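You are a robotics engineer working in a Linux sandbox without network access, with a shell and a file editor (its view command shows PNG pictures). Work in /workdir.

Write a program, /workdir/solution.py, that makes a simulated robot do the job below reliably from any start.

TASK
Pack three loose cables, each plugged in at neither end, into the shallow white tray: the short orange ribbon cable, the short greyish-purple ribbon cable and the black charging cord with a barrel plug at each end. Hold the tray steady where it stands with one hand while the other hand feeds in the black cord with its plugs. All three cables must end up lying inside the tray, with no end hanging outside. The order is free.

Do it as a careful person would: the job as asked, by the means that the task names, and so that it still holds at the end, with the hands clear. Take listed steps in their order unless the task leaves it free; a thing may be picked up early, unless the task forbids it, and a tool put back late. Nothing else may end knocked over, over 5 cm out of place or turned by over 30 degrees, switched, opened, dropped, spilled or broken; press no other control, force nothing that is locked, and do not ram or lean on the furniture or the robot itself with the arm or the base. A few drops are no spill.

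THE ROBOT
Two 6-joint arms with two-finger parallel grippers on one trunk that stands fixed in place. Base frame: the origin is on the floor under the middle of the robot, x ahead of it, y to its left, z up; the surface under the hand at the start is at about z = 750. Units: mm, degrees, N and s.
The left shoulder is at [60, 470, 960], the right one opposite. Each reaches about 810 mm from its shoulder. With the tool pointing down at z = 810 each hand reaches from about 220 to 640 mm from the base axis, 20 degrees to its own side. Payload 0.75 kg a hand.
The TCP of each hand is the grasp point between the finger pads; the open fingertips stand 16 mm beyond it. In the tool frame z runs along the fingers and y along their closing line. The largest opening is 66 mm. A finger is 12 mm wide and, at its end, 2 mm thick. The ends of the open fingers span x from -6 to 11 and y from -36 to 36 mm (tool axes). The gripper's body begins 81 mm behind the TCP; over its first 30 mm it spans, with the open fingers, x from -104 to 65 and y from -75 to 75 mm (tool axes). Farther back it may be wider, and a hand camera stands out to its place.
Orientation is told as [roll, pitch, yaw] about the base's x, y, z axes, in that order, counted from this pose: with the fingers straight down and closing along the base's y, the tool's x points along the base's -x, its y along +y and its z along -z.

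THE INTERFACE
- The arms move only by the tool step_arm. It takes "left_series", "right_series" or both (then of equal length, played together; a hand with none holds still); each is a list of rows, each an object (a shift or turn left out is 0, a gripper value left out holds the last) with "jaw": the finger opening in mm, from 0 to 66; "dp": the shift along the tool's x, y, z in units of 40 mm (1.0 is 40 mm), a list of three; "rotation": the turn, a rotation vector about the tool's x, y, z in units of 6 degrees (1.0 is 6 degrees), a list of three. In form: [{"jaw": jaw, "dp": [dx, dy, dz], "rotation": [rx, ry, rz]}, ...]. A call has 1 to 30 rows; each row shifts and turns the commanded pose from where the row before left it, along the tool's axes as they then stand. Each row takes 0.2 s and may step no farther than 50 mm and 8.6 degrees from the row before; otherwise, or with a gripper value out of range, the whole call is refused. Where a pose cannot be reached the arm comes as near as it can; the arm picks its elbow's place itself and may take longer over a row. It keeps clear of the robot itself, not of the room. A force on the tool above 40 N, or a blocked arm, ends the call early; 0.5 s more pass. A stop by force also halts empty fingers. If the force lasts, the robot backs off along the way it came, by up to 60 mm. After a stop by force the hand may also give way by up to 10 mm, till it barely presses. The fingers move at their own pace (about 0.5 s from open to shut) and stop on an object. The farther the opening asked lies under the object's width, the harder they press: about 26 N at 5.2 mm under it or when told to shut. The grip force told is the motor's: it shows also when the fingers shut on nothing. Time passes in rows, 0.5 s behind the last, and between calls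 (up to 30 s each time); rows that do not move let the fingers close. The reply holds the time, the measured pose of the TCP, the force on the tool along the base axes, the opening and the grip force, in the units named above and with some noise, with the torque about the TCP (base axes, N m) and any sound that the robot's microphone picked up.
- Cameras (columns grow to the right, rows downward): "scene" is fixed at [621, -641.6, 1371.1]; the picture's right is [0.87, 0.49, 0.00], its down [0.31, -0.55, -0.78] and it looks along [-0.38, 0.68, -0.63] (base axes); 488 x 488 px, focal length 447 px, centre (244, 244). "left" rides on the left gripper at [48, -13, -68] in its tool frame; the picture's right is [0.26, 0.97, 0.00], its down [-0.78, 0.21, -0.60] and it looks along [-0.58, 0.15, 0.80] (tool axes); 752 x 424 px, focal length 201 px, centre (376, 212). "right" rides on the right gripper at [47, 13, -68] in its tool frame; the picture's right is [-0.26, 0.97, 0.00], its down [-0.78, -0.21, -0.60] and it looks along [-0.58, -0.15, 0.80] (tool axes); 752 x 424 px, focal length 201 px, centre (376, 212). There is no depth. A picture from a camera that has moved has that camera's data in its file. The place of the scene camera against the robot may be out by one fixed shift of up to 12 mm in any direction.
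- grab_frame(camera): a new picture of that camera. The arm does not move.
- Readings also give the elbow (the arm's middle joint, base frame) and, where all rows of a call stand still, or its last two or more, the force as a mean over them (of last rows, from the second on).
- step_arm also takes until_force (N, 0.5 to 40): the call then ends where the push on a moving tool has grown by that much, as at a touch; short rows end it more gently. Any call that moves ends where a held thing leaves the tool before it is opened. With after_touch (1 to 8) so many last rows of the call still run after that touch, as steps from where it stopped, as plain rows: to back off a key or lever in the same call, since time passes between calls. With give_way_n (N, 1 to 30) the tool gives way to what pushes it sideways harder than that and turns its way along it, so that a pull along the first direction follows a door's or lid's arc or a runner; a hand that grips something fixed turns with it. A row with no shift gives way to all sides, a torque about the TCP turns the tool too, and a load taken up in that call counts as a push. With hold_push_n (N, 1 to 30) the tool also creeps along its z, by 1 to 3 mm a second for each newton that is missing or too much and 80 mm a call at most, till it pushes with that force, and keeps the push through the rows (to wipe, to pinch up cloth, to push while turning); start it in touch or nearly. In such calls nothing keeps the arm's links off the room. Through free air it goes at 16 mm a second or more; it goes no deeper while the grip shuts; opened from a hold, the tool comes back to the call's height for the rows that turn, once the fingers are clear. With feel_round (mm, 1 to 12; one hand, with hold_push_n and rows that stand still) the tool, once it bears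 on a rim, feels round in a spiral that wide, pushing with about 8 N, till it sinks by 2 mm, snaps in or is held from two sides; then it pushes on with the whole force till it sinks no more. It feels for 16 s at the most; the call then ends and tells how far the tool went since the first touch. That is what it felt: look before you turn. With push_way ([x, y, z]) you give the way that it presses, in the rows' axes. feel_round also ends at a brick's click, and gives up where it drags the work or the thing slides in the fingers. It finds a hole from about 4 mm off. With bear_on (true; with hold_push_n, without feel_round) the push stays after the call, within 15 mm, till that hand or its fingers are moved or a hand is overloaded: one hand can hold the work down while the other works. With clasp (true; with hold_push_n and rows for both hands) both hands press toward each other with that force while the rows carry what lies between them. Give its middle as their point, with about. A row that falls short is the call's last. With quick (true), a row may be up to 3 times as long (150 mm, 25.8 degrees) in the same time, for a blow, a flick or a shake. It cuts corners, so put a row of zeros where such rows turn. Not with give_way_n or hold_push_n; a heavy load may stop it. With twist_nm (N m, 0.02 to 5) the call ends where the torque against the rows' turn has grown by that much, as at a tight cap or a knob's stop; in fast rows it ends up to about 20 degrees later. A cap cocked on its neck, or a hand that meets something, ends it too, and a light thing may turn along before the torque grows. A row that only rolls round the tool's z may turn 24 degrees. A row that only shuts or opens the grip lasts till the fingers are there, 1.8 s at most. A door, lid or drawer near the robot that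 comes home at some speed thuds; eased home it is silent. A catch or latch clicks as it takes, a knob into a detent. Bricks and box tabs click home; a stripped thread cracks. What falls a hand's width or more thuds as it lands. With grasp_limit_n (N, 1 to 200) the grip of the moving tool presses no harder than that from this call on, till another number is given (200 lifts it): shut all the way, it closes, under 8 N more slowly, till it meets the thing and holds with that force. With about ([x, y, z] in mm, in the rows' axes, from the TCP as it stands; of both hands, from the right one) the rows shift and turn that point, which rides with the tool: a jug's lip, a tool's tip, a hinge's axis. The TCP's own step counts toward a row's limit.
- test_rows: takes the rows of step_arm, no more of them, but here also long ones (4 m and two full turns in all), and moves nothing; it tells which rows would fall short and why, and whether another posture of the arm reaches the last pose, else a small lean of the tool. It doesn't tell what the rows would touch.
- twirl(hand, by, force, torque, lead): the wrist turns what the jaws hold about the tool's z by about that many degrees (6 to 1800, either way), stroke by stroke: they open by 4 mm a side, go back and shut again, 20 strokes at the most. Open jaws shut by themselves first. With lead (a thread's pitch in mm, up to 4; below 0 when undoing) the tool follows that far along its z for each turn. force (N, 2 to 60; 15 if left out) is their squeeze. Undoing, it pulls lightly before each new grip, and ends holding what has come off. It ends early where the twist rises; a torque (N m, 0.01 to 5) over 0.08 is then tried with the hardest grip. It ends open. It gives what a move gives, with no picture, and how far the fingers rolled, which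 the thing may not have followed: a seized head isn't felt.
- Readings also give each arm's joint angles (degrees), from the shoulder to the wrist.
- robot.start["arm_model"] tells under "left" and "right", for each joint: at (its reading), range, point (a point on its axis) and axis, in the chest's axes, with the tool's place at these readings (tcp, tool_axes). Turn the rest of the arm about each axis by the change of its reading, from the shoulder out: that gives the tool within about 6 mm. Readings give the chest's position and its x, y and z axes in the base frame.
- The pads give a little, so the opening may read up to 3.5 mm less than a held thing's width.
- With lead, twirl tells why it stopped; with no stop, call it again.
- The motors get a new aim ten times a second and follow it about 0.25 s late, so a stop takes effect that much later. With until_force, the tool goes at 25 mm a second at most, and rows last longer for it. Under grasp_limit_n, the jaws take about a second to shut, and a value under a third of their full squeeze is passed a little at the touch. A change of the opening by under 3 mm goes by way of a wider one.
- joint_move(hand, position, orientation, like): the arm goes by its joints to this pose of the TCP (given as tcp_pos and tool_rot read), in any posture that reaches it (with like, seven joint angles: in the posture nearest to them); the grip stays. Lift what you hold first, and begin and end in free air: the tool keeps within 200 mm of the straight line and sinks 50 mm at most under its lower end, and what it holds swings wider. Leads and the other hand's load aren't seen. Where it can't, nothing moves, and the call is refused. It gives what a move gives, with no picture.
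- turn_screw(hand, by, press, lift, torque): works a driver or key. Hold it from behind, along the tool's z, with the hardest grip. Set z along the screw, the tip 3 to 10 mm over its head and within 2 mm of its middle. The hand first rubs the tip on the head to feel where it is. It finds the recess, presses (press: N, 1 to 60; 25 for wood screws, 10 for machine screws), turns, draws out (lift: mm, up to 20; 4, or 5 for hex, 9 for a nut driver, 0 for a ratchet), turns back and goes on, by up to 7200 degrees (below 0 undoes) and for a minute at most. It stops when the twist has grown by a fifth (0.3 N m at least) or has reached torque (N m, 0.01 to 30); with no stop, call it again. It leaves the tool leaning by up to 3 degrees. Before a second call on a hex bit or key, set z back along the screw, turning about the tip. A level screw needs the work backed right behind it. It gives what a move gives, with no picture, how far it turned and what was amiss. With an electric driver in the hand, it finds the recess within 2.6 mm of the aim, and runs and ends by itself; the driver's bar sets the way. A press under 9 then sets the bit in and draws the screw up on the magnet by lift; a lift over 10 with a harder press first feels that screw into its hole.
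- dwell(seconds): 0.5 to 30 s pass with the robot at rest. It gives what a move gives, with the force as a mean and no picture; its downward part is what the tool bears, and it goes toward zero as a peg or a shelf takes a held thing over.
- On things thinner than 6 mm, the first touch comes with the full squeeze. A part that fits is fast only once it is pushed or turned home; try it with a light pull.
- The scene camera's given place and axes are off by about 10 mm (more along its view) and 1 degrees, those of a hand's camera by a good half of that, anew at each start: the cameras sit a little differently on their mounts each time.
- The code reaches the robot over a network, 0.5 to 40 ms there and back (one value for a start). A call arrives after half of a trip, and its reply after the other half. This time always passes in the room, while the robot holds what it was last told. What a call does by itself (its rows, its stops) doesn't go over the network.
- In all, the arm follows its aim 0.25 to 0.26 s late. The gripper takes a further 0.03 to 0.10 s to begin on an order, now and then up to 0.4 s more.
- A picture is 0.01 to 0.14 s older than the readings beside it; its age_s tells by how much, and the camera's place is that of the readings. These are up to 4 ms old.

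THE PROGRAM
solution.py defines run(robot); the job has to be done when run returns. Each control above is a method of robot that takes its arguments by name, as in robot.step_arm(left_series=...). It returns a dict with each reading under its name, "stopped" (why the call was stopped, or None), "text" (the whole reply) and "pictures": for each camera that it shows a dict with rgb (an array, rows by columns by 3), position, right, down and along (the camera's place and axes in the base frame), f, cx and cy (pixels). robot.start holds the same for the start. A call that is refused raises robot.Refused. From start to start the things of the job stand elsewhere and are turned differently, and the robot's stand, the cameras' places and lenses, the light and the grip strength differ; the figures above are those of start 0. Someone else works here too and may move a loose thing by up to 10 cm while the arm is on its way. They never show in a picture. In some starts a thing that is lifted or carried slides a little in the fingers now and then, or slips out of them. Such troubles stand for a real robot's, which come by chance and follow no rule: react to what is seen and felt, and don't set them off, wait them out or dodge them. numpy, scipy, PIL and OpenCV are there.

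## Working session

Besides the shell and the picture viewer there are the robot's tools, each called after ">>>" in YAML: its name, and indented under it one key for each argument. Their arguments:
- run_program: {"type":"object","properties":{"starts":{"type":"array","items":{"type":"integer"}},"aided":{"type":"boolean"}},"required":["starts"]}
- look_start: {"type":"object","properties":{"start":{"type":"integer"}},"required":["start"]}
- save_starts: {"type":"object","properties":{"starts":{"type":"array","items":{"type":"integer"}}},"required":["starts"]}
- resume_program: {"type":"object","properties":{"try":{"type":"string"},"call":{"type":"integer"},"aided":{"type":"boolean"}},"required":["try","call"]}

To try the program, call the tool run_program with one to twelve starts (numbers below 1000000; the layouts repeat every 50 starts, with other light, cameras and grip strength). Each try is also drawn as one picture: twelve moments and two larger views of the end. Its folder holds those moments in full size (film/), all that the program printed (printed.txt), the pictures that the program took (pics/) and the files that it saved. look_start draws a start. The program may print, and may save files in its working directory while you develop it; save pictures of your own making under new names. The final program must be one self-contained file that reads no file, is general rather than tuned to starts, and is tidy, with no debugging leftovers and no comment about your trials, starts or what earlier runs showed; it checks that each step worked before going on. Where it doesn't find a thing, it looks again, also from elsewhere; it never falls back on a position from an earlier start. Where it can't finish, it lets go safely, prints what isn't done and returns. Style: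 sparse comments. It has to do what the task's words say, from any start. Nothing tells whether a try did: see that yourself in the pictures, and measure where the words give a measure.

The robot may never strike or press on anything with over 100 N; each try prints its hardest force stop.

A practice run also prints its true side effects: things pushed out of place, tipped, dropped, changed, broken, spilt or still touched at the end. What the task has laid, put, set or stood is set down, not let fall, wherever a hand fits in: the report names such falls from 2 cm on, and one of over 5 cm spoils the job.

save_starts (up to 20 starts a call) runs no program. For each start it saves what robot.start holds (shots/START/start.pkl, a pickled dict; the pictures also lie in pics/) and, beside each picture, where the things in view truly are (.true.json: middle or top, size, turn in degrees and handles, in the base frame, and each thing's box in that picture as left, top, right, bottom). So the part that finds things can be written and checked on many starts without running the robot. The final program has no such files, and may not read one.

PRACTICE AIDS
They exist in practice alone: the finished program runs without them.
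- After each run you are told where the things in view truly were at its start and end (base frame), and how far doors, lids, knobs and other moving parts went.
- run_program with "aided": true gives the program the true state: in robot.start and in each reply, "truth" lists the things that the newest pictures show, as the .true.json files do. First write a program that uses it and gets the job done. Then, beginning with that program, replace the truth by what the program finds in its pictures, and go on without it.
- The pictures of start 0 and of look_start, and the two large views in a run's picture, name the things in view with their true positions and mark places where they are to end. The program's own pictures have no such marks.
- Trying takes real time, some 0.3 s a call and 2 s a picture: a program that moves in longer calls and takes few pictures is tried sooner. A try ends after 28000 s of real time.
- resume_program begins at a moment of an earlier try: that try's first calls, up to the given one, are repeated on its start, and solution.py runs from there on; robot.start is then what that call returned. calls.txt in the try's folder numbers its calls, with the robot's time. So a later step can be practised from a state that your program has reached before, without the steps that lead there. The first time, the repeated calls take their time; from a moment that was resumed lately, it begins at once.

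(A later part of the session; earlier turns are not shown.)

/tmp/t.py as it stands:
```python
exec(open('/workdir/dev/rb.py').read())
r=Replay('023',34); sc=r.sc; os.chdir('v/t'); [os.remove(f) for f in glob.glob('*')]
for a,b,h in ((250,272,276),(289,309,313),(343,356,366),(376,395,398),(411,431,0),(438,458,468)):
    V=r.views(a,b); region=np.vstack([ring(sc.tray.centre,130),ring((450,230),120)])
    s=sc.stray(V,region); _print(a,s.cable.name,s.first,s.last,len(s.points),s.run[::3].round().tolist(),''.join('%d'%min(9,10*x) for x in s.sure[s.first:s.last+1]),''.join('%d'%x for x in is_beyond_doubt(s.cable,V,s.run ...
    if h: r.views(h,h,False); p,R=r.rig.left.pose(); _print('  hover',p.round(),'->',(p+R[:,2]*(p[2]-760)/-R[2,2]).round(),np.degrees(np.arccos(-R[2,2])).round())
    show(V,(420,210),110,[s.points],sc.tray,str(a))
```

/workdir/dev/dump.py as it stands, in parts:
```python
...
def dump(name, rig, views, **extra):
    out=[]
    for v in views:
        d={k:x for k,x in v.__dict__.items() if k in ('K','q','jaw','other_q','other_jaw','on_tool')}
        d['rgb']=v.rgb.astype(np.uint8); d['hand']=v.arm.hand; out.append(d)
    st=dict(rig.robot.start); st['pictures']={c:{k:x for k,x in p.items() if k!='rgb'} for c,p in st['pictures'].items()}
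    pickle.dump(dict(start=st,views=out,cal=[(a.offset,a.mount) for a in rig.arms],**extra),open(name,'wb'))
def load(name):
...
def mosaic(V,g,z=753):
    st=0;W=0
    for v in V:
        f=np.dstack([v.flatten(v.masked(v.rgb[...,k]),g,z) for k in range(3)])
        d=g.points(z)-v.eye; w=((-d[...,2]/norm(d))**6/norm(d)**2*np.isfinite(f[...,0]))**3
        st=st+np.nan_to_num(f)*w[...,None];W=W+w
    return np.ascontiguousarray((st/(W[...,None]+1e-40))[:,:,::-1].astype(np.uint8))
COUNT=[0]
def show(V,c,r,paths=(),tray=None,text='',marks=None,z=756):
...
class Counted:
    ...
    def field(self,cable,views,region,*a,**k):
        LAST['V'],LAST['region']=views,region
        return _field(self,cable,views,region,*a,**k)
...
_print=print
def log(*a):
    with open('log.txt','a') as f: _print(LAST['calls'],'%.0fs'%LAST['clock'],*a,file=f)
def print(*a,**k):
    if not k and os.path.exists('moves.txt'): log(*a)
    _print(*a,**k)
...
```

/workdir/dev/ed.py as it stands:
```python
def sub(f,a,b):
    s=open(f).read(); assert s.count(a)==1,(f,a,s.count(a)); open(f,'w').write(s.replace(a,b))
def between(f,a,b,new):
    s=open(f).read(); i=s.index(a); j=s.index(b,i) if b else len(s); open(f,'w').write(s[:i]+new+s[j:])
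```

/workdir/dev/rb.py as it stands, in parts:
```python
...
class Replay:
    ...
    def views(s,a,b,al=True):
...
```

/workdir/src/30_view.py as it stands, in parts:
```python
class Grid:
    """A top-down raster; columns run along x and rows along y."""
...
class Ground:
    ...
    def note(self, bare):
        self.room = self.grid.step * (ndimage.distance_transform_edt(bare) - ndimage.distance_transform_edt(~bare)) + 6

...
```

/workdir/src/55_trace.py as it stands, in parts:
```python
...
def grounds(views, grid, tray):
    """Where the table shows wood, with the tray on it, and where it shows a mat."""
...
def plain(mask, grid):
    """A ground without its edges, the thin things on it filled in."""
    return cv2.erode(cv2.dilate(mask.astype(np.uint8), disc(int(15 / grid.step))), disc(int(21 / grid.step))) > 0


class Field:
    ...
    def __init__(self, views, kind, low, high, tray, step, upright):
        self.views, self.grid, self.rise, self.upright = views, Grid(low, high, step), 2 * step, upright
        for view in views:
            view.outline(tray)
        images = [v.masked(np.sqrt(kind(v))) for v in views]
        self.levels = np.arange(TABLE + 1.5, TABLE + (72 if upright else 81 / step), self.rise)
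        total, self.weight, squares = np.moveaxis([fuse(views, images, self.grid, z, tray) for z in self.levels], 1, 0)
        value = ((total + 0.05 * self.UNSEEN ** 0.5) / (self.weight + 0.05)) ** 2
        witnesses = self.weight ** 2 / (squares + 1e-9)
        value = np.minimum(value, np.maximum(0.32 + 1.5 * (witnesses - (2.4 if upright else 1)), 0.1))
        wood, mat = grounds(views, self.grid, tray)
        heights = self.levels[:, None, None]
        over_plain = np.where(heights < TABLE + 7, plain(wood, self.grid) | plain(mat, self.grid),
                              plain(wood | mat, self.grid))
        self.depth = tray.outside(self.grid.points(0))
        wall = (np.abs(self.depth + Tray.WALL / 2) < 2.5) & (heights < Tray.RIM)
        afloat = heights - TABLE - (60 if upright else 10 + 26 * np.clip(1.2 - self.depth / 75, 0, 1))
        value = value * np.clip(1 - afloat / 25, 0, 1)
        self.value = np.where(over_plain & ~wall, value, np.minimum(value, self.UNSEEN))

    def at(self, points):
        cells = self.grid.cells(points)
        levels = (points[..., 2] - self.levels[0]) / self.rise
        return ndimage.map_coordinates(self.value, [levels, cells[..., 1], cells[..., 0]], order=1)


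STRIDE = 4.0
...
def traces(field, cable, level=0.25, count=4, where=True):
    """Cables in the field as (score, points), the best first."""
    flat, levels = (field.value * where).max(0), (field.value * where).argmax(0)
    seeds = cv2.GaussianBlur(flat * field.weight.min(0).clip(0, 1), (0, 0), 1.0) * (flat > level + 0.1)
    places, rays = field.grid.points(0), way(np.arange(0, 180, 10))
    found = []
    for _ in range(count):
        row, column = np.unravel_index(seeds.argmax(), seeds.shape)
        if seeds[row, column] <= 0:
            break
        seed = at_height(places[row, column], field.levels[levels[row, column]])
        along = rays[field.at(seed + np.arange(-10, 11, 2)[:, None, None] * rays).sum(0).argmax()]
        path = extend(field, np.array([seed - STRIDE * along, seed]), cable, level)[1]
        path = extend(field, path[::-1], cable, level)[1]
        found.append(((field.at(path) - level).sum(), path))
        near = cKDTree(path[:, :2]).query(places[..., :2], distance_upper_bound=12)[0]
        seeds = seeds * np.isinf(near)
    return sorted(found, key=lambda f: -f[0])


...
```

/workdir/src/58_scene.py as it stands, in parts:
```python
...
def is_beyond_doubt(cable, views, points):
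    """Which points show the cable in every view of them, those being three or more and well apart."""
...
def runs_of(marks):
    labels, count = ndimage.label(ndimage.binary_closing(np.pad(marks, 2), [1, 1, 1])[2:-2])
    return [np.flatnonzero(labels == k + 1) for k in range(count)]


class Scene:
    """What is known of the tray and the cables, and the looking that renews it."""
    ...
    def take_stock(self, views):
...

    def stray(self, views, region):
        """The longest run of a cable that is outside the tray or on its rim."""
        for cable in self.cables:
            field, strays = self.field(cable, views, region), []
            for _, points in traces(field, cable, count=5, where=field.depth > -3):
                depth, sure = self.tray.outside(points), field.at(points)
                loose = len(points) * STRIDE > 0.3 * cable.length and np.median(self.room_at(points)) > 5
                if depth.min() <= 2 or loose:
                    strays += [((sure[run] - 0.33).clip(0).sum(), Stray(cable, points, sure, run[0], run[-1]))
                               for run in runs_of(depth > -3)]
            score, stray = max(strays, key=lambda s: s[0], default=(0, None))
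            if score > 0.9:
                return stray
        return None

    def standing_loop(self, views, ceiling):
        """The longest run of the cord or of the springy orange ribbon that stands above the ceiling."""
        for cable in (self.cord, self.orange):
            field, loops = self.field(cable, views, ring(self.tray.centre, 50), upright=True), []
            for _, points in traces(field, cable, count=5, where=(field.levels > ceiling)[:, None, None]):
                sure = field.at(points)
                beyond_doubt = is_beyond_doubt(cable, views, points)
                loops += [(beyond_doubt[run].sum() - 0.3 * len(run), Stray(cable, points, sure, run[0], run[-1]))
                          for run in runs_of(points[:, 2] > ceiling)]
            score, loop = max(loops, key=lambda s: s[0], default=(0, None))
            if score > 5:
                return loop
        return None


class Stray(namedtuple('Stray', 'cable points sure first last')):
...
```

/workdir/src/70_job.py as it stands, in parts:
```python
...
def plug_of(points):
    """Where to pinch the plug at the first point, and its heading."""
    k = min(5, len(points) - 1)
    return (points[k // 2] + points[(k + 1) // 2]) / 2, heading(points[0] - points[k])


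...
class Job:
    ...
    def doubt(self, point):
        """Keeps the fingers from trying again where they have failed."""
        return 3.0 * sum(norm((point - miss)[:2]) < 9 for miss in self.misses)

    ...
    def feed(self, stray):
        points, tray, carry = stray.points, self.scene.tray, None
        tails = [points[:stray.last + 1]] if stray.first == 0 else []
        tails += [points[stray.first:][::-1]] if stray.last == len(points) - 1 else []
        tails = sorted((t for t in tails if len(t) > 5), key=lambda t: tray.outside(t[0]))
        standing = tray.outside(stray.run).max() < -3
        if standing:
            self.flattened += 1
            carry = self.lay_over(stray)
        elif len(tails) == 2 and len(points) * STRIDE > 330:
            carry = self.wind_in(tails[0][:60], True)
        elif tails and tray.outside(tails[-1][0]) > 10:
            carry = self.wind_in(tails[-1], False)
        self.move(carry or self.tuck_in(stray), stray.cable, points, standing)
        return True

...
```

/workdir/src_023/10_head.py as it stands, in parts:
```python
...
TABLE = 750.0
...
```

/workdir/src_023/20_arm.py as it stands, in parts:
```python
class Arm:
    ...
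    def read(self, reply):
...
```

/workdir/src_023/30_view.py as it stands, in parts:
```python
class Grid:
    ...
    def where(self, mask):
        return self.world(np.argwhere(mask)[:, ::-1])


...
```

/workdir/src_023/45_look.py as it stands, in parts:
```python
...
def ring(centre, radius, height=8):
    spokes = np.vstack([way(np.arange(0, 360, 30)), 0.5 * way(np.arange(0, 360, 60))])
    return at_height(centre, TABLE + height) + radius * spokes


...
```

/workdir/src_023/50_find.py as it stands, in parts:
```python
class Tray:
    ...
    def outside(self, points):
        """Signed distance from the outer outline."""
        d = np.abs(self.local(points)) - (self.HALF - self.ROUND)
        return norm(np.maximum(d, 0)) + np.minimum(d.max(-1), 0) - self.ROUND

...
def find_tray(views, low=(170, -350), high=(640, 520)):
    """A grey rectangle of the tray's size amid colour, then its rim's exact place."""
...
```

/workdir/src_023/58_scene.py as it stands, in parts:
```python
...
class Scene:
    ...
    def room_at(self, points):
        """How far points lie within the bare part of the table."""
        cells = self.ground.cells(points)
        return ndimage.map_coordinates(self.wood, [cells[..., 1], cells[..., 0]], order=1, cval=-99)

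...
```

View /workdir/v/s.png

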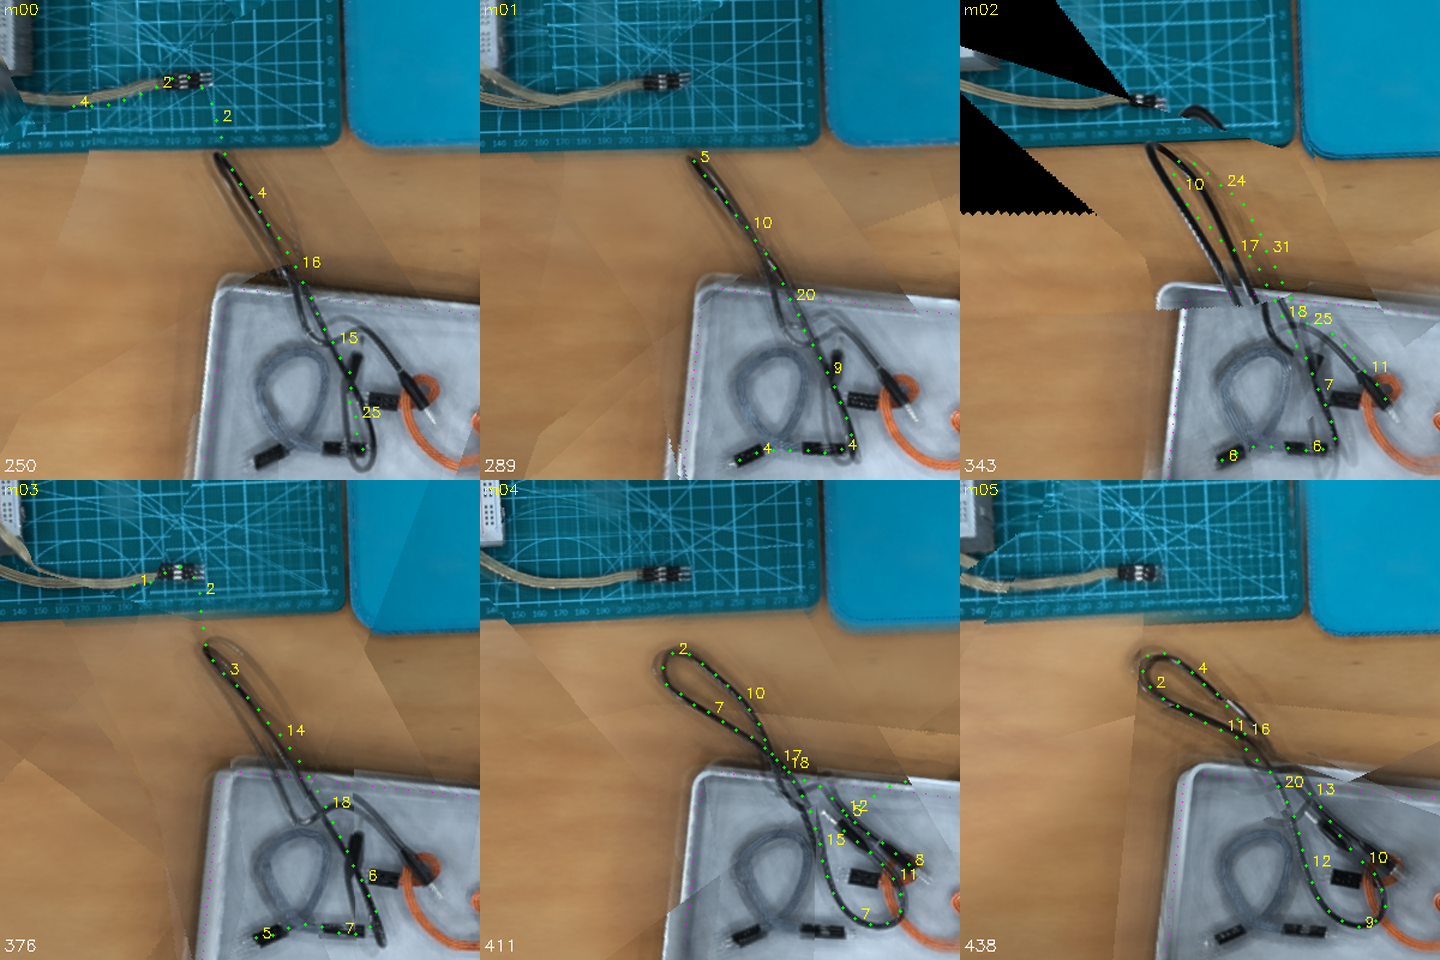

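```bash
cd /workdir; cat > /tmp/e2.py <<'E'
exec(open('dev/ed.py').read())
sub('src/55_trace.py','''        wood, mat = grounds(views, self.grid, tray)
        heights = self.levels[:, None, None]
        over_plain = np.where(heights < TABLE + 7, plain(wood, self.grid) | plain(mat, self.grid),
                              plain(wood | mat, self.grid))
''','''        wood, mat = grounds(views, self.grid, tray)
        heights, bare = self.levels[:, None, None], plain(wood, self.grid)
        over_plain = np.where(heights < TABLE + 7, bare | plain(mat, self.grid), plain(wood | mat, self.grid))
''')
sub('src/55_trace.py','''        self.value = np.where(over_plain & ~wall, value, np.minimum(value, self.UNSEEN))
''','''        self.value = np.where(over_plain & ~wall, value, np.minimum(value, self.UNSEEN))
        # Off the bare table lie other cables, to which no trace may leap across a gap.
        self.value[~bare & (ndimage.maximum_filter(value, 3) < 0.1)] = -0.6
''')
sub('src/55_trace.py','''        found.append(((field.at(path) - level).sum(), path))
''','''        sums = np.r_[0, np.cumsum(field.at(path) - level)]
        last = (sums - np.minimum.accumulate(sums)).argmax()
        first = sums[:last + 1].argmin()
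        if last - first > 1:
            found.append((sums[last] - sums[first], path[first:last]))
''')
sub('src/70_job.py','''        elif tails and tray.outside(tails[-1][0]) > 10:
''','''        elif tails and tray.outside(tails[-1][0]) > 10 and self.doubt(plug_of(tails[-1])[0]) < 4:
''')
E
python3 /tmp/e2.py; sed -i 's/for a,b,h in .*/for a,b,h in ((250,272,276),(289,309,313),(376,395,398)):/' /tmp/t.py; python3 /tmp/t.py; cat dev/t_full.py | head -40; ls cal; cat dev/t_cl.py
```

```text
cal 0.7049677952800044
250 the black cord 33 77 101 [[394.0, 178.0, 773.0], [403.0, 185.0, 776.0], [414.0, 188.0, 780.0], [424.0, 194.0, 783.0], [434.0, 199.0, 784.0], [444.0, 206.0, 782.0], [454.0, 212.0, 780.0], [462.0, 217.0, 772.0], [458.0, 218.0, 761.0], [451.0, 212.0, 755.0], [441.0, 206.0, 756.0], [431.0, 199.0, 758.0], [421.0, 194.0, 760.0], [412.0, 187.0, 764.0], [402.0, 181.0, 768.0]] 203623342454443445434236875695779732323324320 111111111111111111111111111111111111101110111
  hover [451. 210. 809.] -> [451. 210. 760.] 0.0
289 the black cord 0 19 53 [[456.0, 221.0, 756.0], [446.0, 214.0, 754.0], [437.0, 207.0, 756.0], [428.0, 200.0, 759.0], [419.0, 193.0, 764.0], [410.0, 187.0, 767.0], [400.0, 181.0, 769.0]] 38775655655543434351 11111111111111111111
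  hover [481. 276. 806.] -> [481. 276. 760.] 0.0
376 the black cord 0 8 32 [[418.0, 195.0, 764.0], [409.0, 188.0, 766.0], [400.0, 182.0, 770.0]] 653424531 110110111
  hover [442. 227. 804.] -> [442. 227. 760.] 0.0
import sys,glob
exec(''.join(open(f).read() for f in sorted(glob.glob('/workdir/src/*.py')))+open('/workdir/dev/dump.py').read())
rig,V,D=load(sys.argv[1]); A=[]
for v in V:
    p,R=v.arm.forward(v.q+v.arm.offset)[:2]
    print(v.arm.hand,v.eye.round(),(v.tool[0]-p).round(1),np.degrees(v.q).round(),v.jaw); A.append(v.rgb[...,::-1].astype(np.uint8))
print([(V.index(a),V.index(b),len(m[0])) for a,b,m in matches(V)])
A+=[A[0]*0]*(-len(A)%2)
cv2.imwrite('v/s.png',np.vstack([np.hstack(A[i:i+2]) for i in range(0,len(A),2)]))
0.pkl
1.pkl
10.pkl
11.pkl
12.pkl
13.pkl
14.pkl
15.pkl
16.pkl
17.pkl
18.pkl
19.pkl
2.pkl
20.pkl
21.pkl
22.pkl
23.pkl
24.pkl
25.pkl
26.pkl
27.pkl
28.pkl
29.pkl
3.pkl
4.pkl
5.pkl
6.pkl
7.pkl
8.pkl
9.pkl
import sys,glob,json
exec(''.join(open(f).read() for f in sorted(glob.glob('/workdir/src/*.py'))))
cam={'left':([48,-13,-68],[[.26,.97,0],[-.78,.21,-.6],[-.58,.15,.8]]),'right':([47,13,-68],[[-.26,.97,0],[-.78,-.21,-.6],[-.58,-.15,.8]])}
for a in sys.argv[1:]:
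    r,s,bx,by=a.split(':'); bx,by=float(bx),float(by)
    for f in sorted(glob.glob('runs/%s_start%s/pics/*_left.json'%(r,s))+glob.glob('runs/%s_start%s/pics/*_right.json'%(r,s))):
        j=json.load(open(f)); h=f.split('_')[-1][:-5]; A=np.array([j['right'],j['down'],j['along']]).T
        R=A@np.array(cam[h][1]); p=np.array(j['position'])-R@cam[h][0]+16*R[:,2]
        c,rad=balls_at(p,R,0)
        d=np.maximum(np.abs(c-[bx+15,by+25,750])-[55,50,80],0); gap=(norm(d)-rad).min()
        over=(c[:,0]+rad>bx-70)
        if gap<25: print(s,f.split('/')[-1][:-5],p.round(),'gap %.0f'%gap,'lowest over mats %.0f'%(c[over,2]-rad[over]).min())
```

```bash
cd /workdir; cat > /tmp/t2.py <<'E'
exec(open('/workdir/dev/rb.py').read())
r=Replay('023',34); sc=r.sc; os.chdir('v/t'); [os.remove(f) for f in glob.glob('*')]
for a,b in ((250,272),(289,309),(343,356),(376,395)):
    V=r.views(a,b); region=np.vstack([ring(sc.tray.centre,130),ring((450,230),120)])
    dump('/tmp/o%d.pkl'%a,r.rig,V,tray=(*sc.tray.centre[:2],sc.tray.yaw),room=r.rig.ground.room,region=region)
    for up in (False,True):
        F=sc.field(sc.cord,V,region,upright=up)
        for s,P in traces(F,sc.cord,count=5,where=F.depth>-3):
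            _print(a,up,'%.1f'%s,len(P),P[0].round(),P[-1].round(),'out %.0f'%sc.tray.outside(P).max(),''.join('%d'%np.clip(10*x,0,9) for x in F.at(P)))
E
python3 /tmp/t2.py
```

```text
cal 0.7049677952800044
250 False 28.2 101 [317. 202. 757.] [346. 126. 760.] out 62 58880000398184145864655545555887520362334245444344543423687569577973232332432083732366865887656588887
250 False 1.6 4 [490. 243. 753.] [493. 231. 752.] out 95 9429
250 False 1.2 6 [377.  66. 769.] [372.  48. 772.] out 23 344563
250 False 0.2 2 [481. 288. 754.] [481. 284. 754.] out 109 23
250 True 38.1 107 [367. 156. 760.] [345. 126. 760.] out 60 98976464446466677546456545757464658877213523455456566676545677876695779753323332222568532876887786676698877
250 True 1.6 4 [490. 243. 753.] [493. 231. 752.] out 95 9429
250 True 0.3 2 [481. 282. 754.] [481. 278. 754.] out 106 34
289 False 15.6 53 [456. 221. 756.] [319. 200. 754.] out 56 38775655655543434351268766656565654867408529900001999
289 False 1.6 4 [491. 244. 752.] [493. 232. 752.] out 96 8709
289 False 0.7 4 [481. 286. 754.] [481. 274. 754.] out 108 5343
289 False 0.7 3 [399.  92. 760.] [403.  85. 760.] out 17 455
289 True 35.1 106 [367. 157. 761.] [344. 127. 759.] out 59 9997544432437565876758674566666757687823413433347655475665576758775666354634211325578642435666777877676466
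289 True 1.6 4 [491. 244. 752.] [493. 232. 752.] out 96 8709
289 True 0.7 4 [481. 286. 754.] [481. 274. 754.] out 108 5343
289 True 0.4 2 [489. 306. 766.] [487. 302. 766.] out 126 62
289 True 0.2 2 [538. 165. 760.] [534. 165. 760.] out 142 33
343 False 20.5 95 [319. 200. 757.] [347. 125. 760.] out 57 78830000672690634453545534465686104873752485623323327722667664213423233221000000787785655467666
343 False 15.8 56 [463. 221. 760.] [319. 200. 757.] out 64 65547264687778656547651257656452444535574609727700002888
343 False 14.6 55 [461. 221. 763.] [319. 201. 757.] out 62 6362333369335848457661455646644565445663509548600006886
343 False 13.3 39 [347. 125. 759.] [445. 208. 779.] out 45 666765556586357744167667263464567754467
343 False 9.0 57 [460. 234. 754.] [319. 200. 758.] out 65 233333336654532322100125202656553555446555318527700005987
343 True 16.1 51 [428. 199. 758.] [368. 154. 757.] out 30 445556458551565648565565446665545588666653552344895
376 False 10.4 32 [418. 195. 764.] [318. 146. 769.] out 22 65342453165656766556555686545767
376 False 1.5 4 [489. 245. 752.] [487. 233. 752.] out 95 7709
376 False 1.2 4 [484. 243. 752.] [486. 231. 752.] out 90 8148
376 True 13.8 47 [453. 225. 770.] [320. 148. 776.] out 56 83012555557576432111125676674657875578755676767
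376 True 1.5 4 [489. 245. 752.] [487. 233. 752.] out 95 7709
376 True 1.2 4 [484. 243. 752.] [486. 231. 752.] out 90 8148
376 True 0.9 5 [497. 155. 794.] [481. 155. 794.] out 104 33443
```

```bash
cd /workdir; cat > /tmp/e3.py <<'E'
exec(open('dev/ed.py').read())
sub('src/55_trace.py','''        heights, bare = self.levels[:, None, None], plain(wood, self.grid)
        over_plain = np.where(heights < TABLE + 7, bare | plain(mat, self.grid), plain(wood | mat, self.grid))
''','''        heights, self.bare = self.levels[:, None, None], plain(wood, self.grid)
        over_plain = np.where(heights < TABLE + 7, self.bare | plain(mat, self.grid), plain(wood | mat, self.grid))
''')
sub('src/55_trace.py','self.value[~bare &','self.value[~self.bare &')
between('src/58_scene.py','    def stray(self','    def standing_loop','''    def run_outside(self, cable, views, region, upright):
        """The longest run of a cable that is outside the tray or on its rim, as (score, stray)."""
        field, strays = self.field(cable, views, region, upright=upright), []
        for _, points in traces(field, cable, count=5, where=(field.depth > -3) & field.bare):
            depth, sure = self.tray.outside(points), field.at(points)
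            loose = len(points) * STRIDE > 0.3 * cable.length and np.median(self.room_at(points)) > 5
            if depth.min() <= 2 or loose:
                strays += [((sure[run] - 0.33).clip(0).sum(), Stray(cable, points, sure, run[0], run[-1]))
                           for run in runs_of(depth > -3)]
        return max(strays, key=lambda s: s[0], default=(0, None))

    def stray(self, views, region):
        """A run of a cable that is still to be brought in; a bight of the cord may stand on edge."""
        for cable in self.cables:
            score, stray = self.run_outside(cable, views, region, False)
            if score > 0.9 and cable is self.cord:
                better, bight = self.run_outside(cable, views, region, True)
                if better > 1.2 * score + 1 and is_beyond_doubt(cable, views, bight.run).mean() > 0.8:
                    return bight
            if score > 0.9:
                return stray
        return None

''')
E
python3 /tmp/e3.py; ls runs | tail -40 | tr '\n' ' '; cat dev/t_st.py | head -40; grep -c . runs/022*/log.txt; ls runs/021*/v*.pkl runs/022*/v*.pkl | wc -l
```

```text
015_start2 015_start7 016_start2 016_start3 016_start4 016_start7 017_start10 017_start5 017_start6 017_start7 017_start8 017_start9 018_start11 018_start12 018_start13 018_start14 018_start17 018_start18 019_start13 020_start20 020_start21 020_start22 020_start23 020_start24 020_start25 021_start11 021_start12 021_start20 021_start26 021_start27 021_start29 022_start11 022_start17 022_start18 022_start20 023_start30 023_start31 023_start32 023_start33 023_start34 exec(open("solution.py").read())
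import sys,glob
os.makedirs('v/t',exist_ok=True)
files=sum([sorted(glob.glob(os.path.abspath(g))) for g in sys.argv[1].split(',')],[])
for f in glob.glob('v/t/*'): os.remove(f)
os.chdir('v/t')
for f in files:
    rig,V,D=load(f); sc=Scene(rig); sc.tray=Tray(*D['tray'])
    n=f.split('start')[-1].split('/')[0].split('_')[0]
    if LAST.get('n')!=n:
        V0=load(f'/workdir/cal/{n}.pkl')[1][-16:]; wood=plain(grounds(V0,sc.ground,sc.tray)[0],sc.ground)
        LAST['n']=n; LAST['w']=4*(ndimage.distance_transform_edt(wood) - ndimage.distance_transform_edt(~wood)) + 6
    sc.wood=LAST['w']
    S=[sc.stray(c,V,D['region'],Tray.RIM+6) for c in sc.cables]
    txt=' '.join('-' if s is None else '%d..%d/%d e%.0f'%(s.first,s.last,len(s.points),s.excess[s.first:s.last+1].max()) for s in S)
    print(f[-24:],txt); show(V,D['c'],D['r'],[s and s.points for s in S],sc.tray,txt)
runs/022_start11/log.txt:67
runs/022_start17/log.txt:49
runs/022_start18/log.txt:35
runs/022_start20/log.txt:56
177
```

```bash
cd /workdir; cat > dev/t_sr.py <<'E'
import sys,glob
exec(''.join(open(f).read() for f in sorted(glob.glob('/workdir/src/*.py')))+open('/workdir/dev/dump.py').read())
out=sys.argv[1]; os.makedirs(out,exist_ok=True); [os.remove(f) for f in glob.glob(out+'/*')]
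dirs=sum([sorted(glob.glob(os.path.abspath(g))) for g in sys.argv[2:]],[]); os.chdir(out)
for d in dirs:
    n=int(d.split('start')[-1]); room=None
    for line in open(d+'/log.txt'):
        m=re.search(r'm(\d\d) (no stray|\w+ +\d+\.\.\d+/\d+ out\S+ h\S+)',line)
        if not m or not os.path.exists(d+'/v%s.pkl'%m[1]): continue
        rig,V,D=load(d+'/v%s.pkl'%m[1]); sc=Scene(rig); sc.tray=Tray(*D['tray'])
        if room is None:
            g=rig.ground; g.note(plain(grounds(load('/workdir/cal/%d.pkl'%(n%50))[1][-16:],g.grid,sc.tray)[0],g.grid)); room=g.room
        rig.ground.room=room
        f=lambda s:'-' if s is None else '%d..%d/%d out%.0f h%.0f'%(s.first,s.last,len(s.points),sc.tray.outside(s.run).max(),s.run[:,2].max()-750)
        a,s=sc.run_outside(sc.cord,V,D['region'],False); t=''
        if a>0.9:
            b,u=sc.run_outside(sc.cord,V,D['region'],True); bd=is_beyond_doubt(sc.cord,V,u.run).mean() if u else 0
            t='UP %.1f %s bd %.2f'%(b,f(u),bd)
            if b>1.2*a+1:
                t+=' *** m%02d'%COUNT[0]; show(V,s.run.mean(0),130,[s.points,u.points],sc.tray,d[-11:]+' '+m[1])
        _print(d[-11:],m[1],m[2],'| %.1f %s'%(a,f(s)),t,flush=True)
E
(python3 dev/t_sr.py v/t1 'runs/020_start2[0-5]' 'runs/021_start1*' > /tmp/a1.txt 2>&1 &  python3 dev/t_sr.py v/t2 'runs/021_start2*' 'runs/022*' > /tmp/a2.txt 2>&1; wait); cat /tmp/a1.txt /tmp/a2.txt
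```

```text
020_start21 10 no stray | 0.0 - 
020_start21 11 no stray | 0.1 0..1/2 out4 h38 
020_start22 13 no stray | 0.0 - 
020_start22 14 no stray | 0.0 - 
020_start23 08 no stray | 0.0 - 
020_start23 11 no stray | 0.0 - 
020_start23 12 no stray | 0.0 - 
020_start24 12 no stray | 0.0 - 
020_start24 13 no stray | 0.0 - 
020_start25 13 no stray | 0.0 - 
020_start25 15 no stray | 0.0 - 
020_start25 16 no stray | 0.0 - 
021_start11 11 no stray | 0.0 0..1/2 out2 h4 
021_start11 12 no stray | 0.0 - 
021_start12 10 no stray | 0.0 - 
021_start12 11 no stray | 0.0 - 
021_start20 21 no stray | 0.0 - 
021_start20 22 no stray | 0.0 - 
021_start26 09 no stray | 0.0 - 
021_start26 10 no stray | 0.0 - 
021_start27 09 no stray | 0.0 - 
021_start27 10 no stray | 0.0 - 
021_start29 17 no stray | 0.0 - 
021_start29 18 no stray | 0.0 - 
022_start11 13 black  0..67/108 out245 h23 | 25.7 0..67/108 out245 h23 UP 26.5 34..110/111 out235 h29 bd 0.86
022_start11 14 black  48..89/110 out53 h23 | 4.6 48..89/110 out53 h23 UP 3.0 0..16/54 out49 h21 bd 1.00
022_start11 15 orange 0..32/33 out92 h5 | 0.2 0..3/4 out2 h4 
022_start11 16 black  65..75/104 out-22 h32 | 0.0 - 
022_start11 17 black  64..74/103 out-25 h32 | 0.0 - 
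022_start11 18 no stray | 0.0 - 
022_start11 19 black  0..10/11 out2 h8 | 0.9 0..10/11 out2 h8 UP 0.0 - bd 0.00
022_start11 20 black  88..118/119 out-8 h70 | 0.0 - 
022_start11 21 no stray | 0.0 - 
022_start11 22 orange 0..30/39 out-20 h44 | 0.0 - 
022_start11 23 no stray | 0.1 0..1/2 out1 h22 
022_start11 24 no stray | 0.0 - 
022_start11 25 orange 12..36/39 out-20 h58 | 0.0 - 
022_start11 26 black  0..25/56 out3 h8 | 1.3 0..25/56 out3 h8 UP 0.0 - bd 0.00
022_start11 27 no stray | 0.3 0..3/4 out2 h4 
022_start11 28 no stray | 0.0 - 
022_start11 29 no stray | 0.3 0..8/9 out3 h10 
022_start17 11 black  0..63/91 out209 h22 | 21.1 0..63/91 out209 h22 UP 22.4 0..63/91 out208 h23 bd 1.00
022_start17 12 black  25..67/78 out42 h22 | 6.0 25..68/77 out40 h23 UP 5.5 25..68/77 out41 h23 bd 0.84
022_start17 13 black  97..104/113 out6 h26 | 2.4 97..104/113 out6 h26 UP 2.4 95..102/111 out6 h26 bd 1.00
022_start17 14 black  86..93/108 out-1 h29 | 1.3 85..90/107 out-1 h26 UP 1.3 84..89/107 out-1 h26 bd 1.00
022_start17 15 black  53..67/105 out13 h34 | 3.4 53..67/105 out13 h34 UP 3.2 54..67/106 out13 h34 bd 1.00
022_start17 16 no stray | 0.0 - 
022_start17 17 no stray | 0.0 - 
022_start17 18 no stray | 0.0 - 
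022_start17 19 no stray | 0.0 - 
022_start17 20 no stray | 0.0 - 
022_start18 07 black  0..66/88 out236 h23 | 30.4 0..66/89 out236 h23 UP 29.6 0..67/108 out236 h23 bd 0.99
022_start18 08 black  0..26/41 out32 h26 | 7.4 0..26/41 out32 h26 UP 7.9 0..26/41 out31 h26 bd 0.93
022_start18 09 black  64..89/111 out26 h22 | 5.1 64..89/111 out26 h22 UP 6.2 46..73/95 out26 h25 bd 0.96
022_start18 10 no stray | 0.0 - 
022_start18 11 no stray | 0.0 - 
022_start18 12 no stray | 0.0 - 
022_start18 13 no stray | 0.0 - 
022_start18 14 black  0..16/85 out-34 h62 | 0.0 - 
022_start20 12 black  0..62/105 out218 h21 | 23.6 0..62/106 out217 h23 UP 24.6 0..63/106 out217 h23 bd 0.98
022_start20 13 black  51..76/77 out38 h38 | 4.8 51..76/77 out38 h38 UP 7.8 48..76/107 out39 h40 bd 0.86 *** m00
022_start20 14 black  57..71/106 out-15 h38 | 0.0 - 
022_start20 15 no stray | 0.0 - 
022_start20 16 no stray | 0.0 - 
022_start20 17 no stray | 0.0 - 
022_start20 18 black  26..29/30 out5 h40 | 1.4 26..28/29 out3 h38 UP 0.2 55..56/57 out0 h28 bd 0.50
022_start20 19 black  17..32/60 out-23 h40 | 0.0 - 
022_start20 20 orange 27..32/33 out5 h22 | 0.0 - 
022_start20 21 black  28..38/59 out-35 h40 | 0.0 - 
022_start20 22 no stray | 0.0 - 
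022_start20 23 no stray | 0.0 - 
```

```bash
cd /workdir; cat > /tmp/e4.py <<'E'
exec(open('dev/ed.py').read())
sub('src/58_scene.py','''            if depth.min() <= 2 or loose:
                strays += [((sure[run] - 0.33).clip(0).sum(), Stray(cable, points, sure, run[0], run[-1]))
                           for run in runs_of(depth > -3)]
''','''            in_shadow = (depth < 6) & (points[:, 2] < TABLE + 12)
            if depth.min() <= 2 or loose:
                strays += [((sure[run] - 0.33).clip(0).sum(), Stray(cable, points, sure, run[0], run[-1]))
                           for run in runs_of(depth > -3) if not in_shadow[run].all()]
''')
E
python3 /tmp/e4.py; python3 /tmp/t.py; cp v/t2/m00.png v/t/m03.png;  python3 dev/sheet.py 'v/t/m*.png' v/s.png 4 1.0
```

```text
cal 0.7049677952800044
250 the black cord 38 82 107 [[394.0, 178.0, 771.0], [403.0, 184.0, 775.0], [413.0, 188.0, 780.0], [424.0, 193.0, 783.0], [434.0, 199.0, 785.0], [443.0, 205.0, 784.0], [453.0, 211.0, 781.0], [460.0, 217.0, 773.0], [459.0, 218.0, 761.0], [450.0, 212.0, 755.0], [441.0, 206.0, 756.0], [431.0, 199.0, 758.0], [422.0, 196.0, 765.0], [413.0, 191.0, 770.0], [404.0, 184.0, 772.0]] 213523455456566676545677876695779753323332222 101111111111111111111111111111111111011110011
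  hover [451. 210. 809.] -> [451. 210. 760.] 0.0
289 the black cord 39 81 106 [[395.0, 178.0, 772.0], [403.0, 187.0, 775.0], [413.0, 192.0, 777.0], [424.0, 197.0, 779.0], [434.0, 203.0, 779.0], [444.0, 210.0, 779.0], [453.0, 217.0, 775.0], [458.0, 222.0, 767.0], [453.0, 220.0, 757.0], [444.0, 213.0, 754.0], [435.0, 206.0, 754.0], [426.0, 200.0, 759.0], [418.0, 192.0, 764.0], [409.0, 188.0, 770.0], [397.0, 186.0, 771.0]] 3413533665755655547767567665664234555241322 1111111111111111111111111111110111111110111
  hover [481. 276. 806.] -> [481. 276. 760.] 0.0
376 the black cord 0 8 32 [[418.0, 195.0, 764.0], [409.0, 188.0, 766.0], [400.0, 182.0, 770.0]] 653424531 110110111
  hover [442. 227. 804.] -> [442. 227. 760.] 0.0
```

View /workdir/v/s.png

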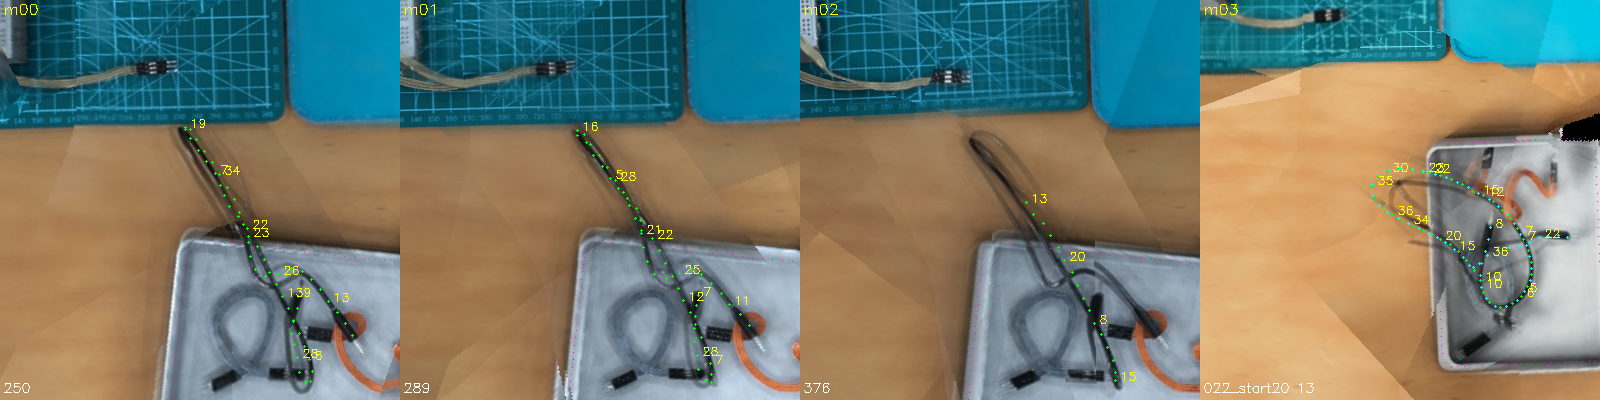

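```bash
cd /workdir; cat > /tmp/t3.py <<'E'
import sys,glob
exec(''.join(open(f).read() for f in sorted(glob.glob('/workdir/src/*.py')))+open('/workdir/dev/dump.py').read())
rig,V,D=load('/tmp/o376.pkl'); sc=Scene(rig); sc.tray=Tray(*D['tray']); rig.ground.room=D['room']
_e=extend
def extend(field,path,cable,level):
    r=_e(field,path,cable,level); _print('  ',path[-1].round(),len(path),'->',r[1][-1].round(),len(r[1]),'%.1f'%r[0]); return r
for up in (False,True):
    F=sc.field(sc.cord,V,D['region'],upright=up)
    for s,P in traces(F,sc.cord,count=5,where=(F.depth>-3)&F.bare):
        _print(up,'%.1f'%s,len(P),P[0].round(),P[-1].round(),'out %.0f'%sc.tray.outside(P).max(),''.join('%d'%np.clip(10*x,0,9) for x in F.at(P)))
    cv2.imwrite('v/t/f%d.png'%up,cv2.resize((np.hstack([F.value.max(0),F.weight.min(0)]).clip(0,1)*255).astype(np.uint8),None,fx=2,fy=2))
for v in V: _print(v.eye.round())
E
python3 /tmp/t3.py
```

```text
   [453. 225. 770.] 2 -> [453. 225. 770.] 2 0.0
   [453. 221. 770.] 2 -> [318. 146. 769.] 45 4.0
   [390. 110. 754.] 2 -> [318. 146. 770.] 31 1.5
   [390. 106. 754.] 31 -> [390. 106. 754.] 31 0.0
   [388.  93. 766.] 2 -> [388. 101. 766.] 4 0.1
   [388.  89. 766.] 4 -> [388.  89. 766.] 4 0.0
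False 10.4 32 [418. 195. 764.] [318. 146. 769.] out 22 65342453165656766556555686545767
False 6.3 16 [318. 146. 770.] [367. 154. 756.] out -26 8765747775547672
False 0.7 4 [388. 101. 766.] [388.  89. 766.] out 3 3273
   [453. 225. 770.] 2 -> [453. 225. 770.] 2 0.0
   [453. 221. 770.] 2 -> [320. 148. 776.] 47 8.1
   [390. 114. 758.] 2 -> [390. 114. 758.] 2 0.0
   [390. 110. 758.] 2 -> [390. 110. 758.] 2 0.0
   [384.  99. 778.] 2 -> [384.  99. 778.] 2 0.0
   [385.  96. 778.] 2 -> [385.  96. 778.] 2 0.0
True 13.8 47 [453. 225. 770.] [320. 148. 776.] out 56 83012555557576432111125676674657875578755676767
[336. 267. 911.]
[456. 108. 917.]
[496. 272. 916.]
[339. 170. 931.]
[382. 123. 948.]
[411. 283. 931.]
[278. 217. 911.]
[355. 302. 911.]
[523. 285. 912.]
[425. 132. 936.]
```

View /workdir/v/t/f0.png

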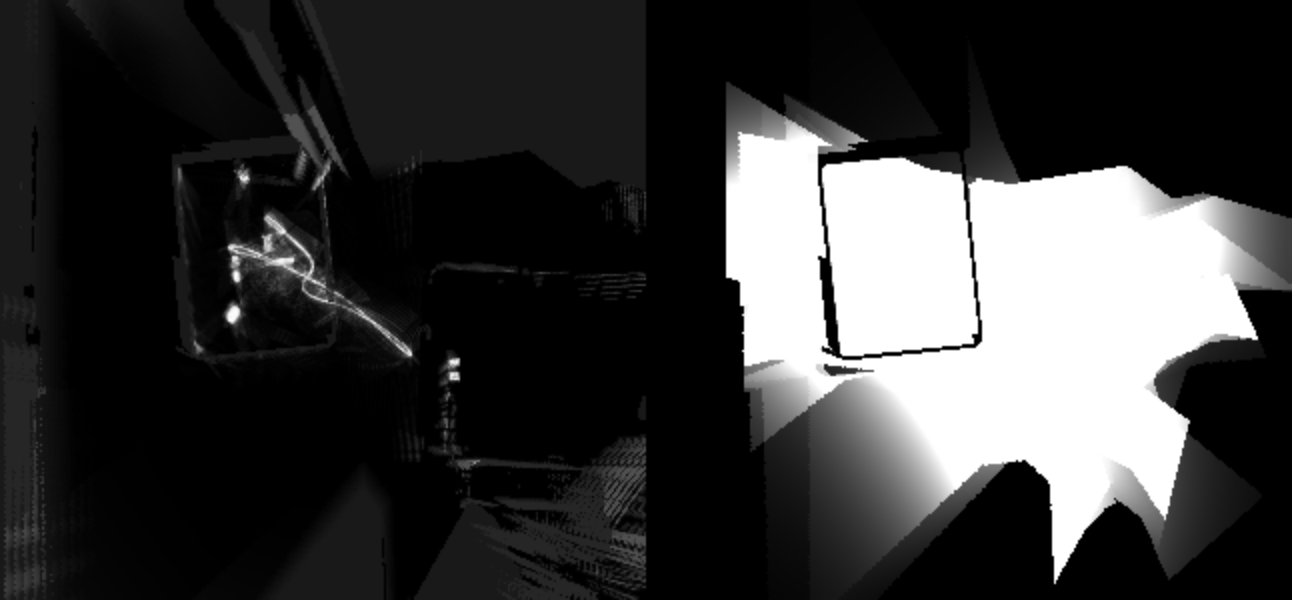

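```bash
cd /workdir; cat > /tmp/e5.py <<'E'
exec(open('dev/ed.py').read())
sub('src/55_trace.py','''        near = cKDTree(path[:, :2]).query(''','''        near = cKDTree(np.vstack([seed, path[first:last]])[:, :2]).query(''')
sub('src/55_trace.py','''.query(places[..., :2], distance_upper_bound=12)[0]
        seeds = seeds * np.isinf(near)
''','''
        seeds = seeds * np.isinf(near.query(places[..., :2], distance_upper_bound=12)[0])
''')
sub('src/55_trace.py','        near = cKDTree(np.vstack','        done = cKDTree(np.vstack')
sub('src/55_trace.py','np.isinf(near.query','np.isinf(done.query')
E
python3 /tmp/e5.py; python3 /tmp/t3.py | grep -v "^\[" ; sed -n '/^def traces/,/^def bridged/p' src/55_trace.py; cat dev/t_survey.py | head -30; cat dev/t_tr.py | head -30
```

```text
   [453. 225. 770.] 2 -> [453. 225. 770.] 2 0.0
   [453. 221. 770.] 2 -> [318. 146. 769.] 45 4.0
   [430. 206. 758.] 2 -> [453. 227. 756.] 10 1.5
   [427. 203. 758.] 10 -> [321. 146. 764.] 43 5.7
   [390. 110. 754.] 2 -> [318. 146. 770.] 31 1.5
   [390. 106. 754.] 31 -> [390. 106. 754.] 31 0.0
   [384.  98. 782.] 2 -> [384.  98. 782.] 2 0.0
   [384.  94. 782.] 2 -> [384.  94. 782.] 2 0.0
   [393.  86. 752.] 2 -> [393.  86. 752.] 2 0.0
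   [393.  82. 752.] 2 -> [393.  82. 752.] 2 0.0
False 12.3 43 [453. 227. 756.] [321. 146. 764.] out 56 3685363464554642313612767465685655547563677
False 10.4 32 [418. 195. 764.] [318. 146. 769.] out 22 65342453165656766556555686545767
False 6.3 16 [318. 146. 770.] [367. 154. 756.] out -26 8765747775547672
False 0.5 2 [393.  86. 752.] [393.  82. 752.] out 8 53
False 0.3 2 [384.  98. 782.] [384.  94. 782.] out -2 52
   [453. 225. 770.] 2 -> [453. 225. 770.] 2 0.0
   [453. 221. 770.] 2 -> [320. 148. 776.] 47 8.1
   [390. 114. 758.] 2 -> [390. 114. 758.] 2 0.0
   [390. 110. 758.] 2 -> [390. 110. 758.] 2 0.0
   [384.  99. 778.] 2 -> [384.  99. 778.] 2 0.0
   [385.  96. 778.] 2 -> [385.  96. 778.] 2 0.0
True 13.8 47 [453. 225. 770.] [320. 148. 776.] out 56 83012555557576432111125676674657875578755676767
def traces(field, cable, level=0.25, count=4, where=True):
    """Cables in the field as (score, points), the best first."""
    flat, levels = (field.value * where).max(0), (field.value * where).argmax(0)
    seeds = cv2.GaussianBlur(flat * field.weight.min(0).clip(0, 1), (0, 0), 1.0) * (flat > level + 0.1)
    places, rays = field.grid.points(0), way(np.arange(0, 180, 10))
    found = []
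    for _ in range(count):
        row, column = np.unravel_index(seeds.argmax(), seeds.shape)
        if seeds[row, column] <= 0:
            break
        seed = at_height(places[row, column], field.levels[levels[row, column]])
        along = rays[field.at(seed + np.arange(-10, 11, 2)[:, None, None] * rays).sum(0).argmax()]
        path = extend(field, np.array([seed - STRIDE * along, seed]), cable, level)[1]
        path = extend(field, path[::-1], cable, level)[1]
        sums = np.r_[0, np.cumsum(field.at(path) - level)]
        last = (sums - np.minimum.accumulate(sums)).argmax()
        first = sums[:last + 1].argmin()
        if last - first > 1:
            found.append((sums[last] - sums[first], path[first:last]))
        done = cKDTree(np.vstack([seed, path[first:last]])[:, :2])
        seeds = seeds * np.isinf(done.query(places[..., :2], distance_upper_bound=12)[0])
    return sorted(found, key=lambda f: -f[0])


def bridged(field, pieces, longest, level):
import pickle,glob,time,sys
for f in sorted(glob.glob('src/[1234]*.py')): exec(open(f).read())
np.set_printoptions(precision=1, suppress=True, linewidth=200)
class R: start=pickle.load(open('shots/0/start.pkl','rb'))
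rig=Rig(R)
prev=None
for attempt in range(3):
  for i in range(8):
    goals={}
    for arm, pose in zip(rig.arms, (SURVEY[i], SURVEY[i - 4])):
        x, y, z, lean_x, lean_y, yaw = pose + attempt * np.array([-12, 10, 12, 0, 0, 12]); s=arm.side
        goals[arm] = rig.joints(arm, np.array([x, s * y + 30, z]), leaning((lean_x, s * lean_y), s * yaw))
    g=[];sl=[];zz=[]
    if prev:
        for t in np.linspace(0,1,12):
          for dt in (0.6,1,1.6):
            B=[]
            for arm,u in zip(rig.arms,(t,min(1,t*dt))):
                q=prev[arm]+u*(goals[arm]-prev[arm]); p,Rr=arm.forward(q)[:2]; b=balls_at(p,Rr,0); f=forearm_balls(arm,q)
                B.append((np.vstack([b[0],f[0]]),np.r_[b[1],f[1]])); sl.append(slab_gap(*b)); zz.append(p[2])
            g.append(gap_between(*B))
        print(i,round(min(g)),round(min(sl)),round(min(zz)),[a.strain(q).round(2) for a,q in goals.items()])
    prev=goals
exec(open("solution.py").read()); exec(open('dev/draw.py').read())
ims=[]
for n in (0,1,5,7,15,16,19,28):
    rig,V,D=load(f'runs/009_start{n}/views.pkl')
    g=Grid((180,-400),(620,540),1.0); im=mosaic(V,g); tray=find_tray(V[:16])
    for k,L,b,col in ((darkness,480,20,(0,255,0)),(orangeness,170,40,(255,255,0)),(purpleness,170,40,(0,0,255))):
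        t=time.time()
        F=Field(V[:16],k,(180,-520),(640,560),2.0,36,tray)
        t1=time.time()
        T=traces(F,L,b,0.22)
        print(n,k.__name__,'%.1f %.1f'%(t1-t,time.time()-t1),[(round(s,1),len(p)*4,p.mean(0).round()) for s,p in T])
        if T: poly(im,g,T[0][1],col)
    ims.append(im)
cv2.imwrite('v/s.png',np.hstack(ims[:4]));cv2.imwrite('v/s2.png',np.hstack(ims[4:]))
```

```bash
cd /workdir; cat > dev/t_reg.py <<'E'
import sys,glob
src=sys.argv[1]
exec(''.join(open(f).read() for f in sorted(glob.glob('/workdir/%s/*.py'%src)))+open('/workdir/dev/dump.py').read())
R={}
for n in range(0,30):
    rig,V,D=load('cal/%d.pkl'%n); V=V[-16:]; sc=Scene(rig); sc.find=lambda *a:None
    _t=sc.trace; res=[]
    def tr(*a,**k):
        r=_t(*a,**k); res.append(r); return r
    sc.trace=tr; sc.take_stock(V); R[n]=res
pickle.dump(R,open('/tmp/reg_%s.pkl'%src,'wb'))
E
(timeout 570 python3 dev/t_reg.py src > /tmp/a1.txt 2>&1 &  timeout 570 python3 dev/t_reg.py src_023 > /tmp/a2.txt 2>&1; wait); cat /tmp/a1.txt /tmp/a2.txt; ls /tmp/reg*
```

```text
ls: cannot access '/tmp/reg*': No such file or directory
```

```bash
cd /workdir; export OMP_NUM_THREADS=1 OPENBLAS_NUM_THREADS=1; (python3 dev/t_reg.py src > /tmp/a1.txt 2>&1 &  python3 dev/t_reg.py src_023 > /tmp/a2.txt 2>&1; wait); cat /tmp/a1.txt /tmp/a2.txt; python3 - <<'E'
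import pickle,numpy as np
A,B=(pickle.load(open('/tmp/reg_%s.pkl'%s,'rb')) for s in ('src_023','src'))
for n in A:
    for k,((p,w),(q,v)) in enumerate(zip(A[n],B[n])):
        if w!=v or (p is None)!=(q is None) or (p is not None and (abs(len(p)-len(q))>1 or min(np.abs(p[[0,-1]]-q[[0,-1]]).max(),np.abs(p[[0,-1]]-q[[-1,0]]).max())>6)):
            print(n,k,w,v,*[None if x is None else (len(x)*4,x[0].round().tolist(),x[-1].round().tolist()) for x in (p,q)])
print('done',sum(w for n in B for p,w in B[n]),sum(w for n in A for p,w in A[n]))
E
```

```text
Still running in the background as job /tmp/bash_jobs.1000/99b14cdaaa9b (pid 8499).
```

```bash
cat /tmp/bash_jobs.1000/99b14cdaaa9b/stdout /tmp/bash_jobs.1000/99b14cdaaa9b/stderr
```

```text
3 0 True True (456, [296.0, -245.0, 752.0], [458.0, -30.0, 752.0]) (432, [296.0, -245.0, 752.0], [480.0, -39.0, 754.0])
done 88 88
```

```bash
cd /workdir; cat > /tmp/t4.py <<'E'
import sys,glob
exec(''.join(open(f).read() for f in sorted(glob.glob('/workdir/src/*.py')))+open('/workdir/dev/dump.py').read())
I=[]
for n in (3,7,11,20,26):
    rig,V,D=load('cal/%d.pkl'%n); V=V[-16:]; tray=find_tray(V); g=rig.ground; g.note(plain(grounds(V,g.grid,tray)[0],g.grid))
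    G=Grid((120,-700),(680,900),2.0); im=mosaic(V,G); room=g.room_at(G.points(0))
    im[np.abs(room+12)<1.5]=(0,0,255); im[np.abs(room+62)<1.5]=(255,0,255); I.append(im)
cv2.imwrite('v/s.png',np.hstack(I))
E
python3 /tmp/t4.py
```

```text
(no output)
```

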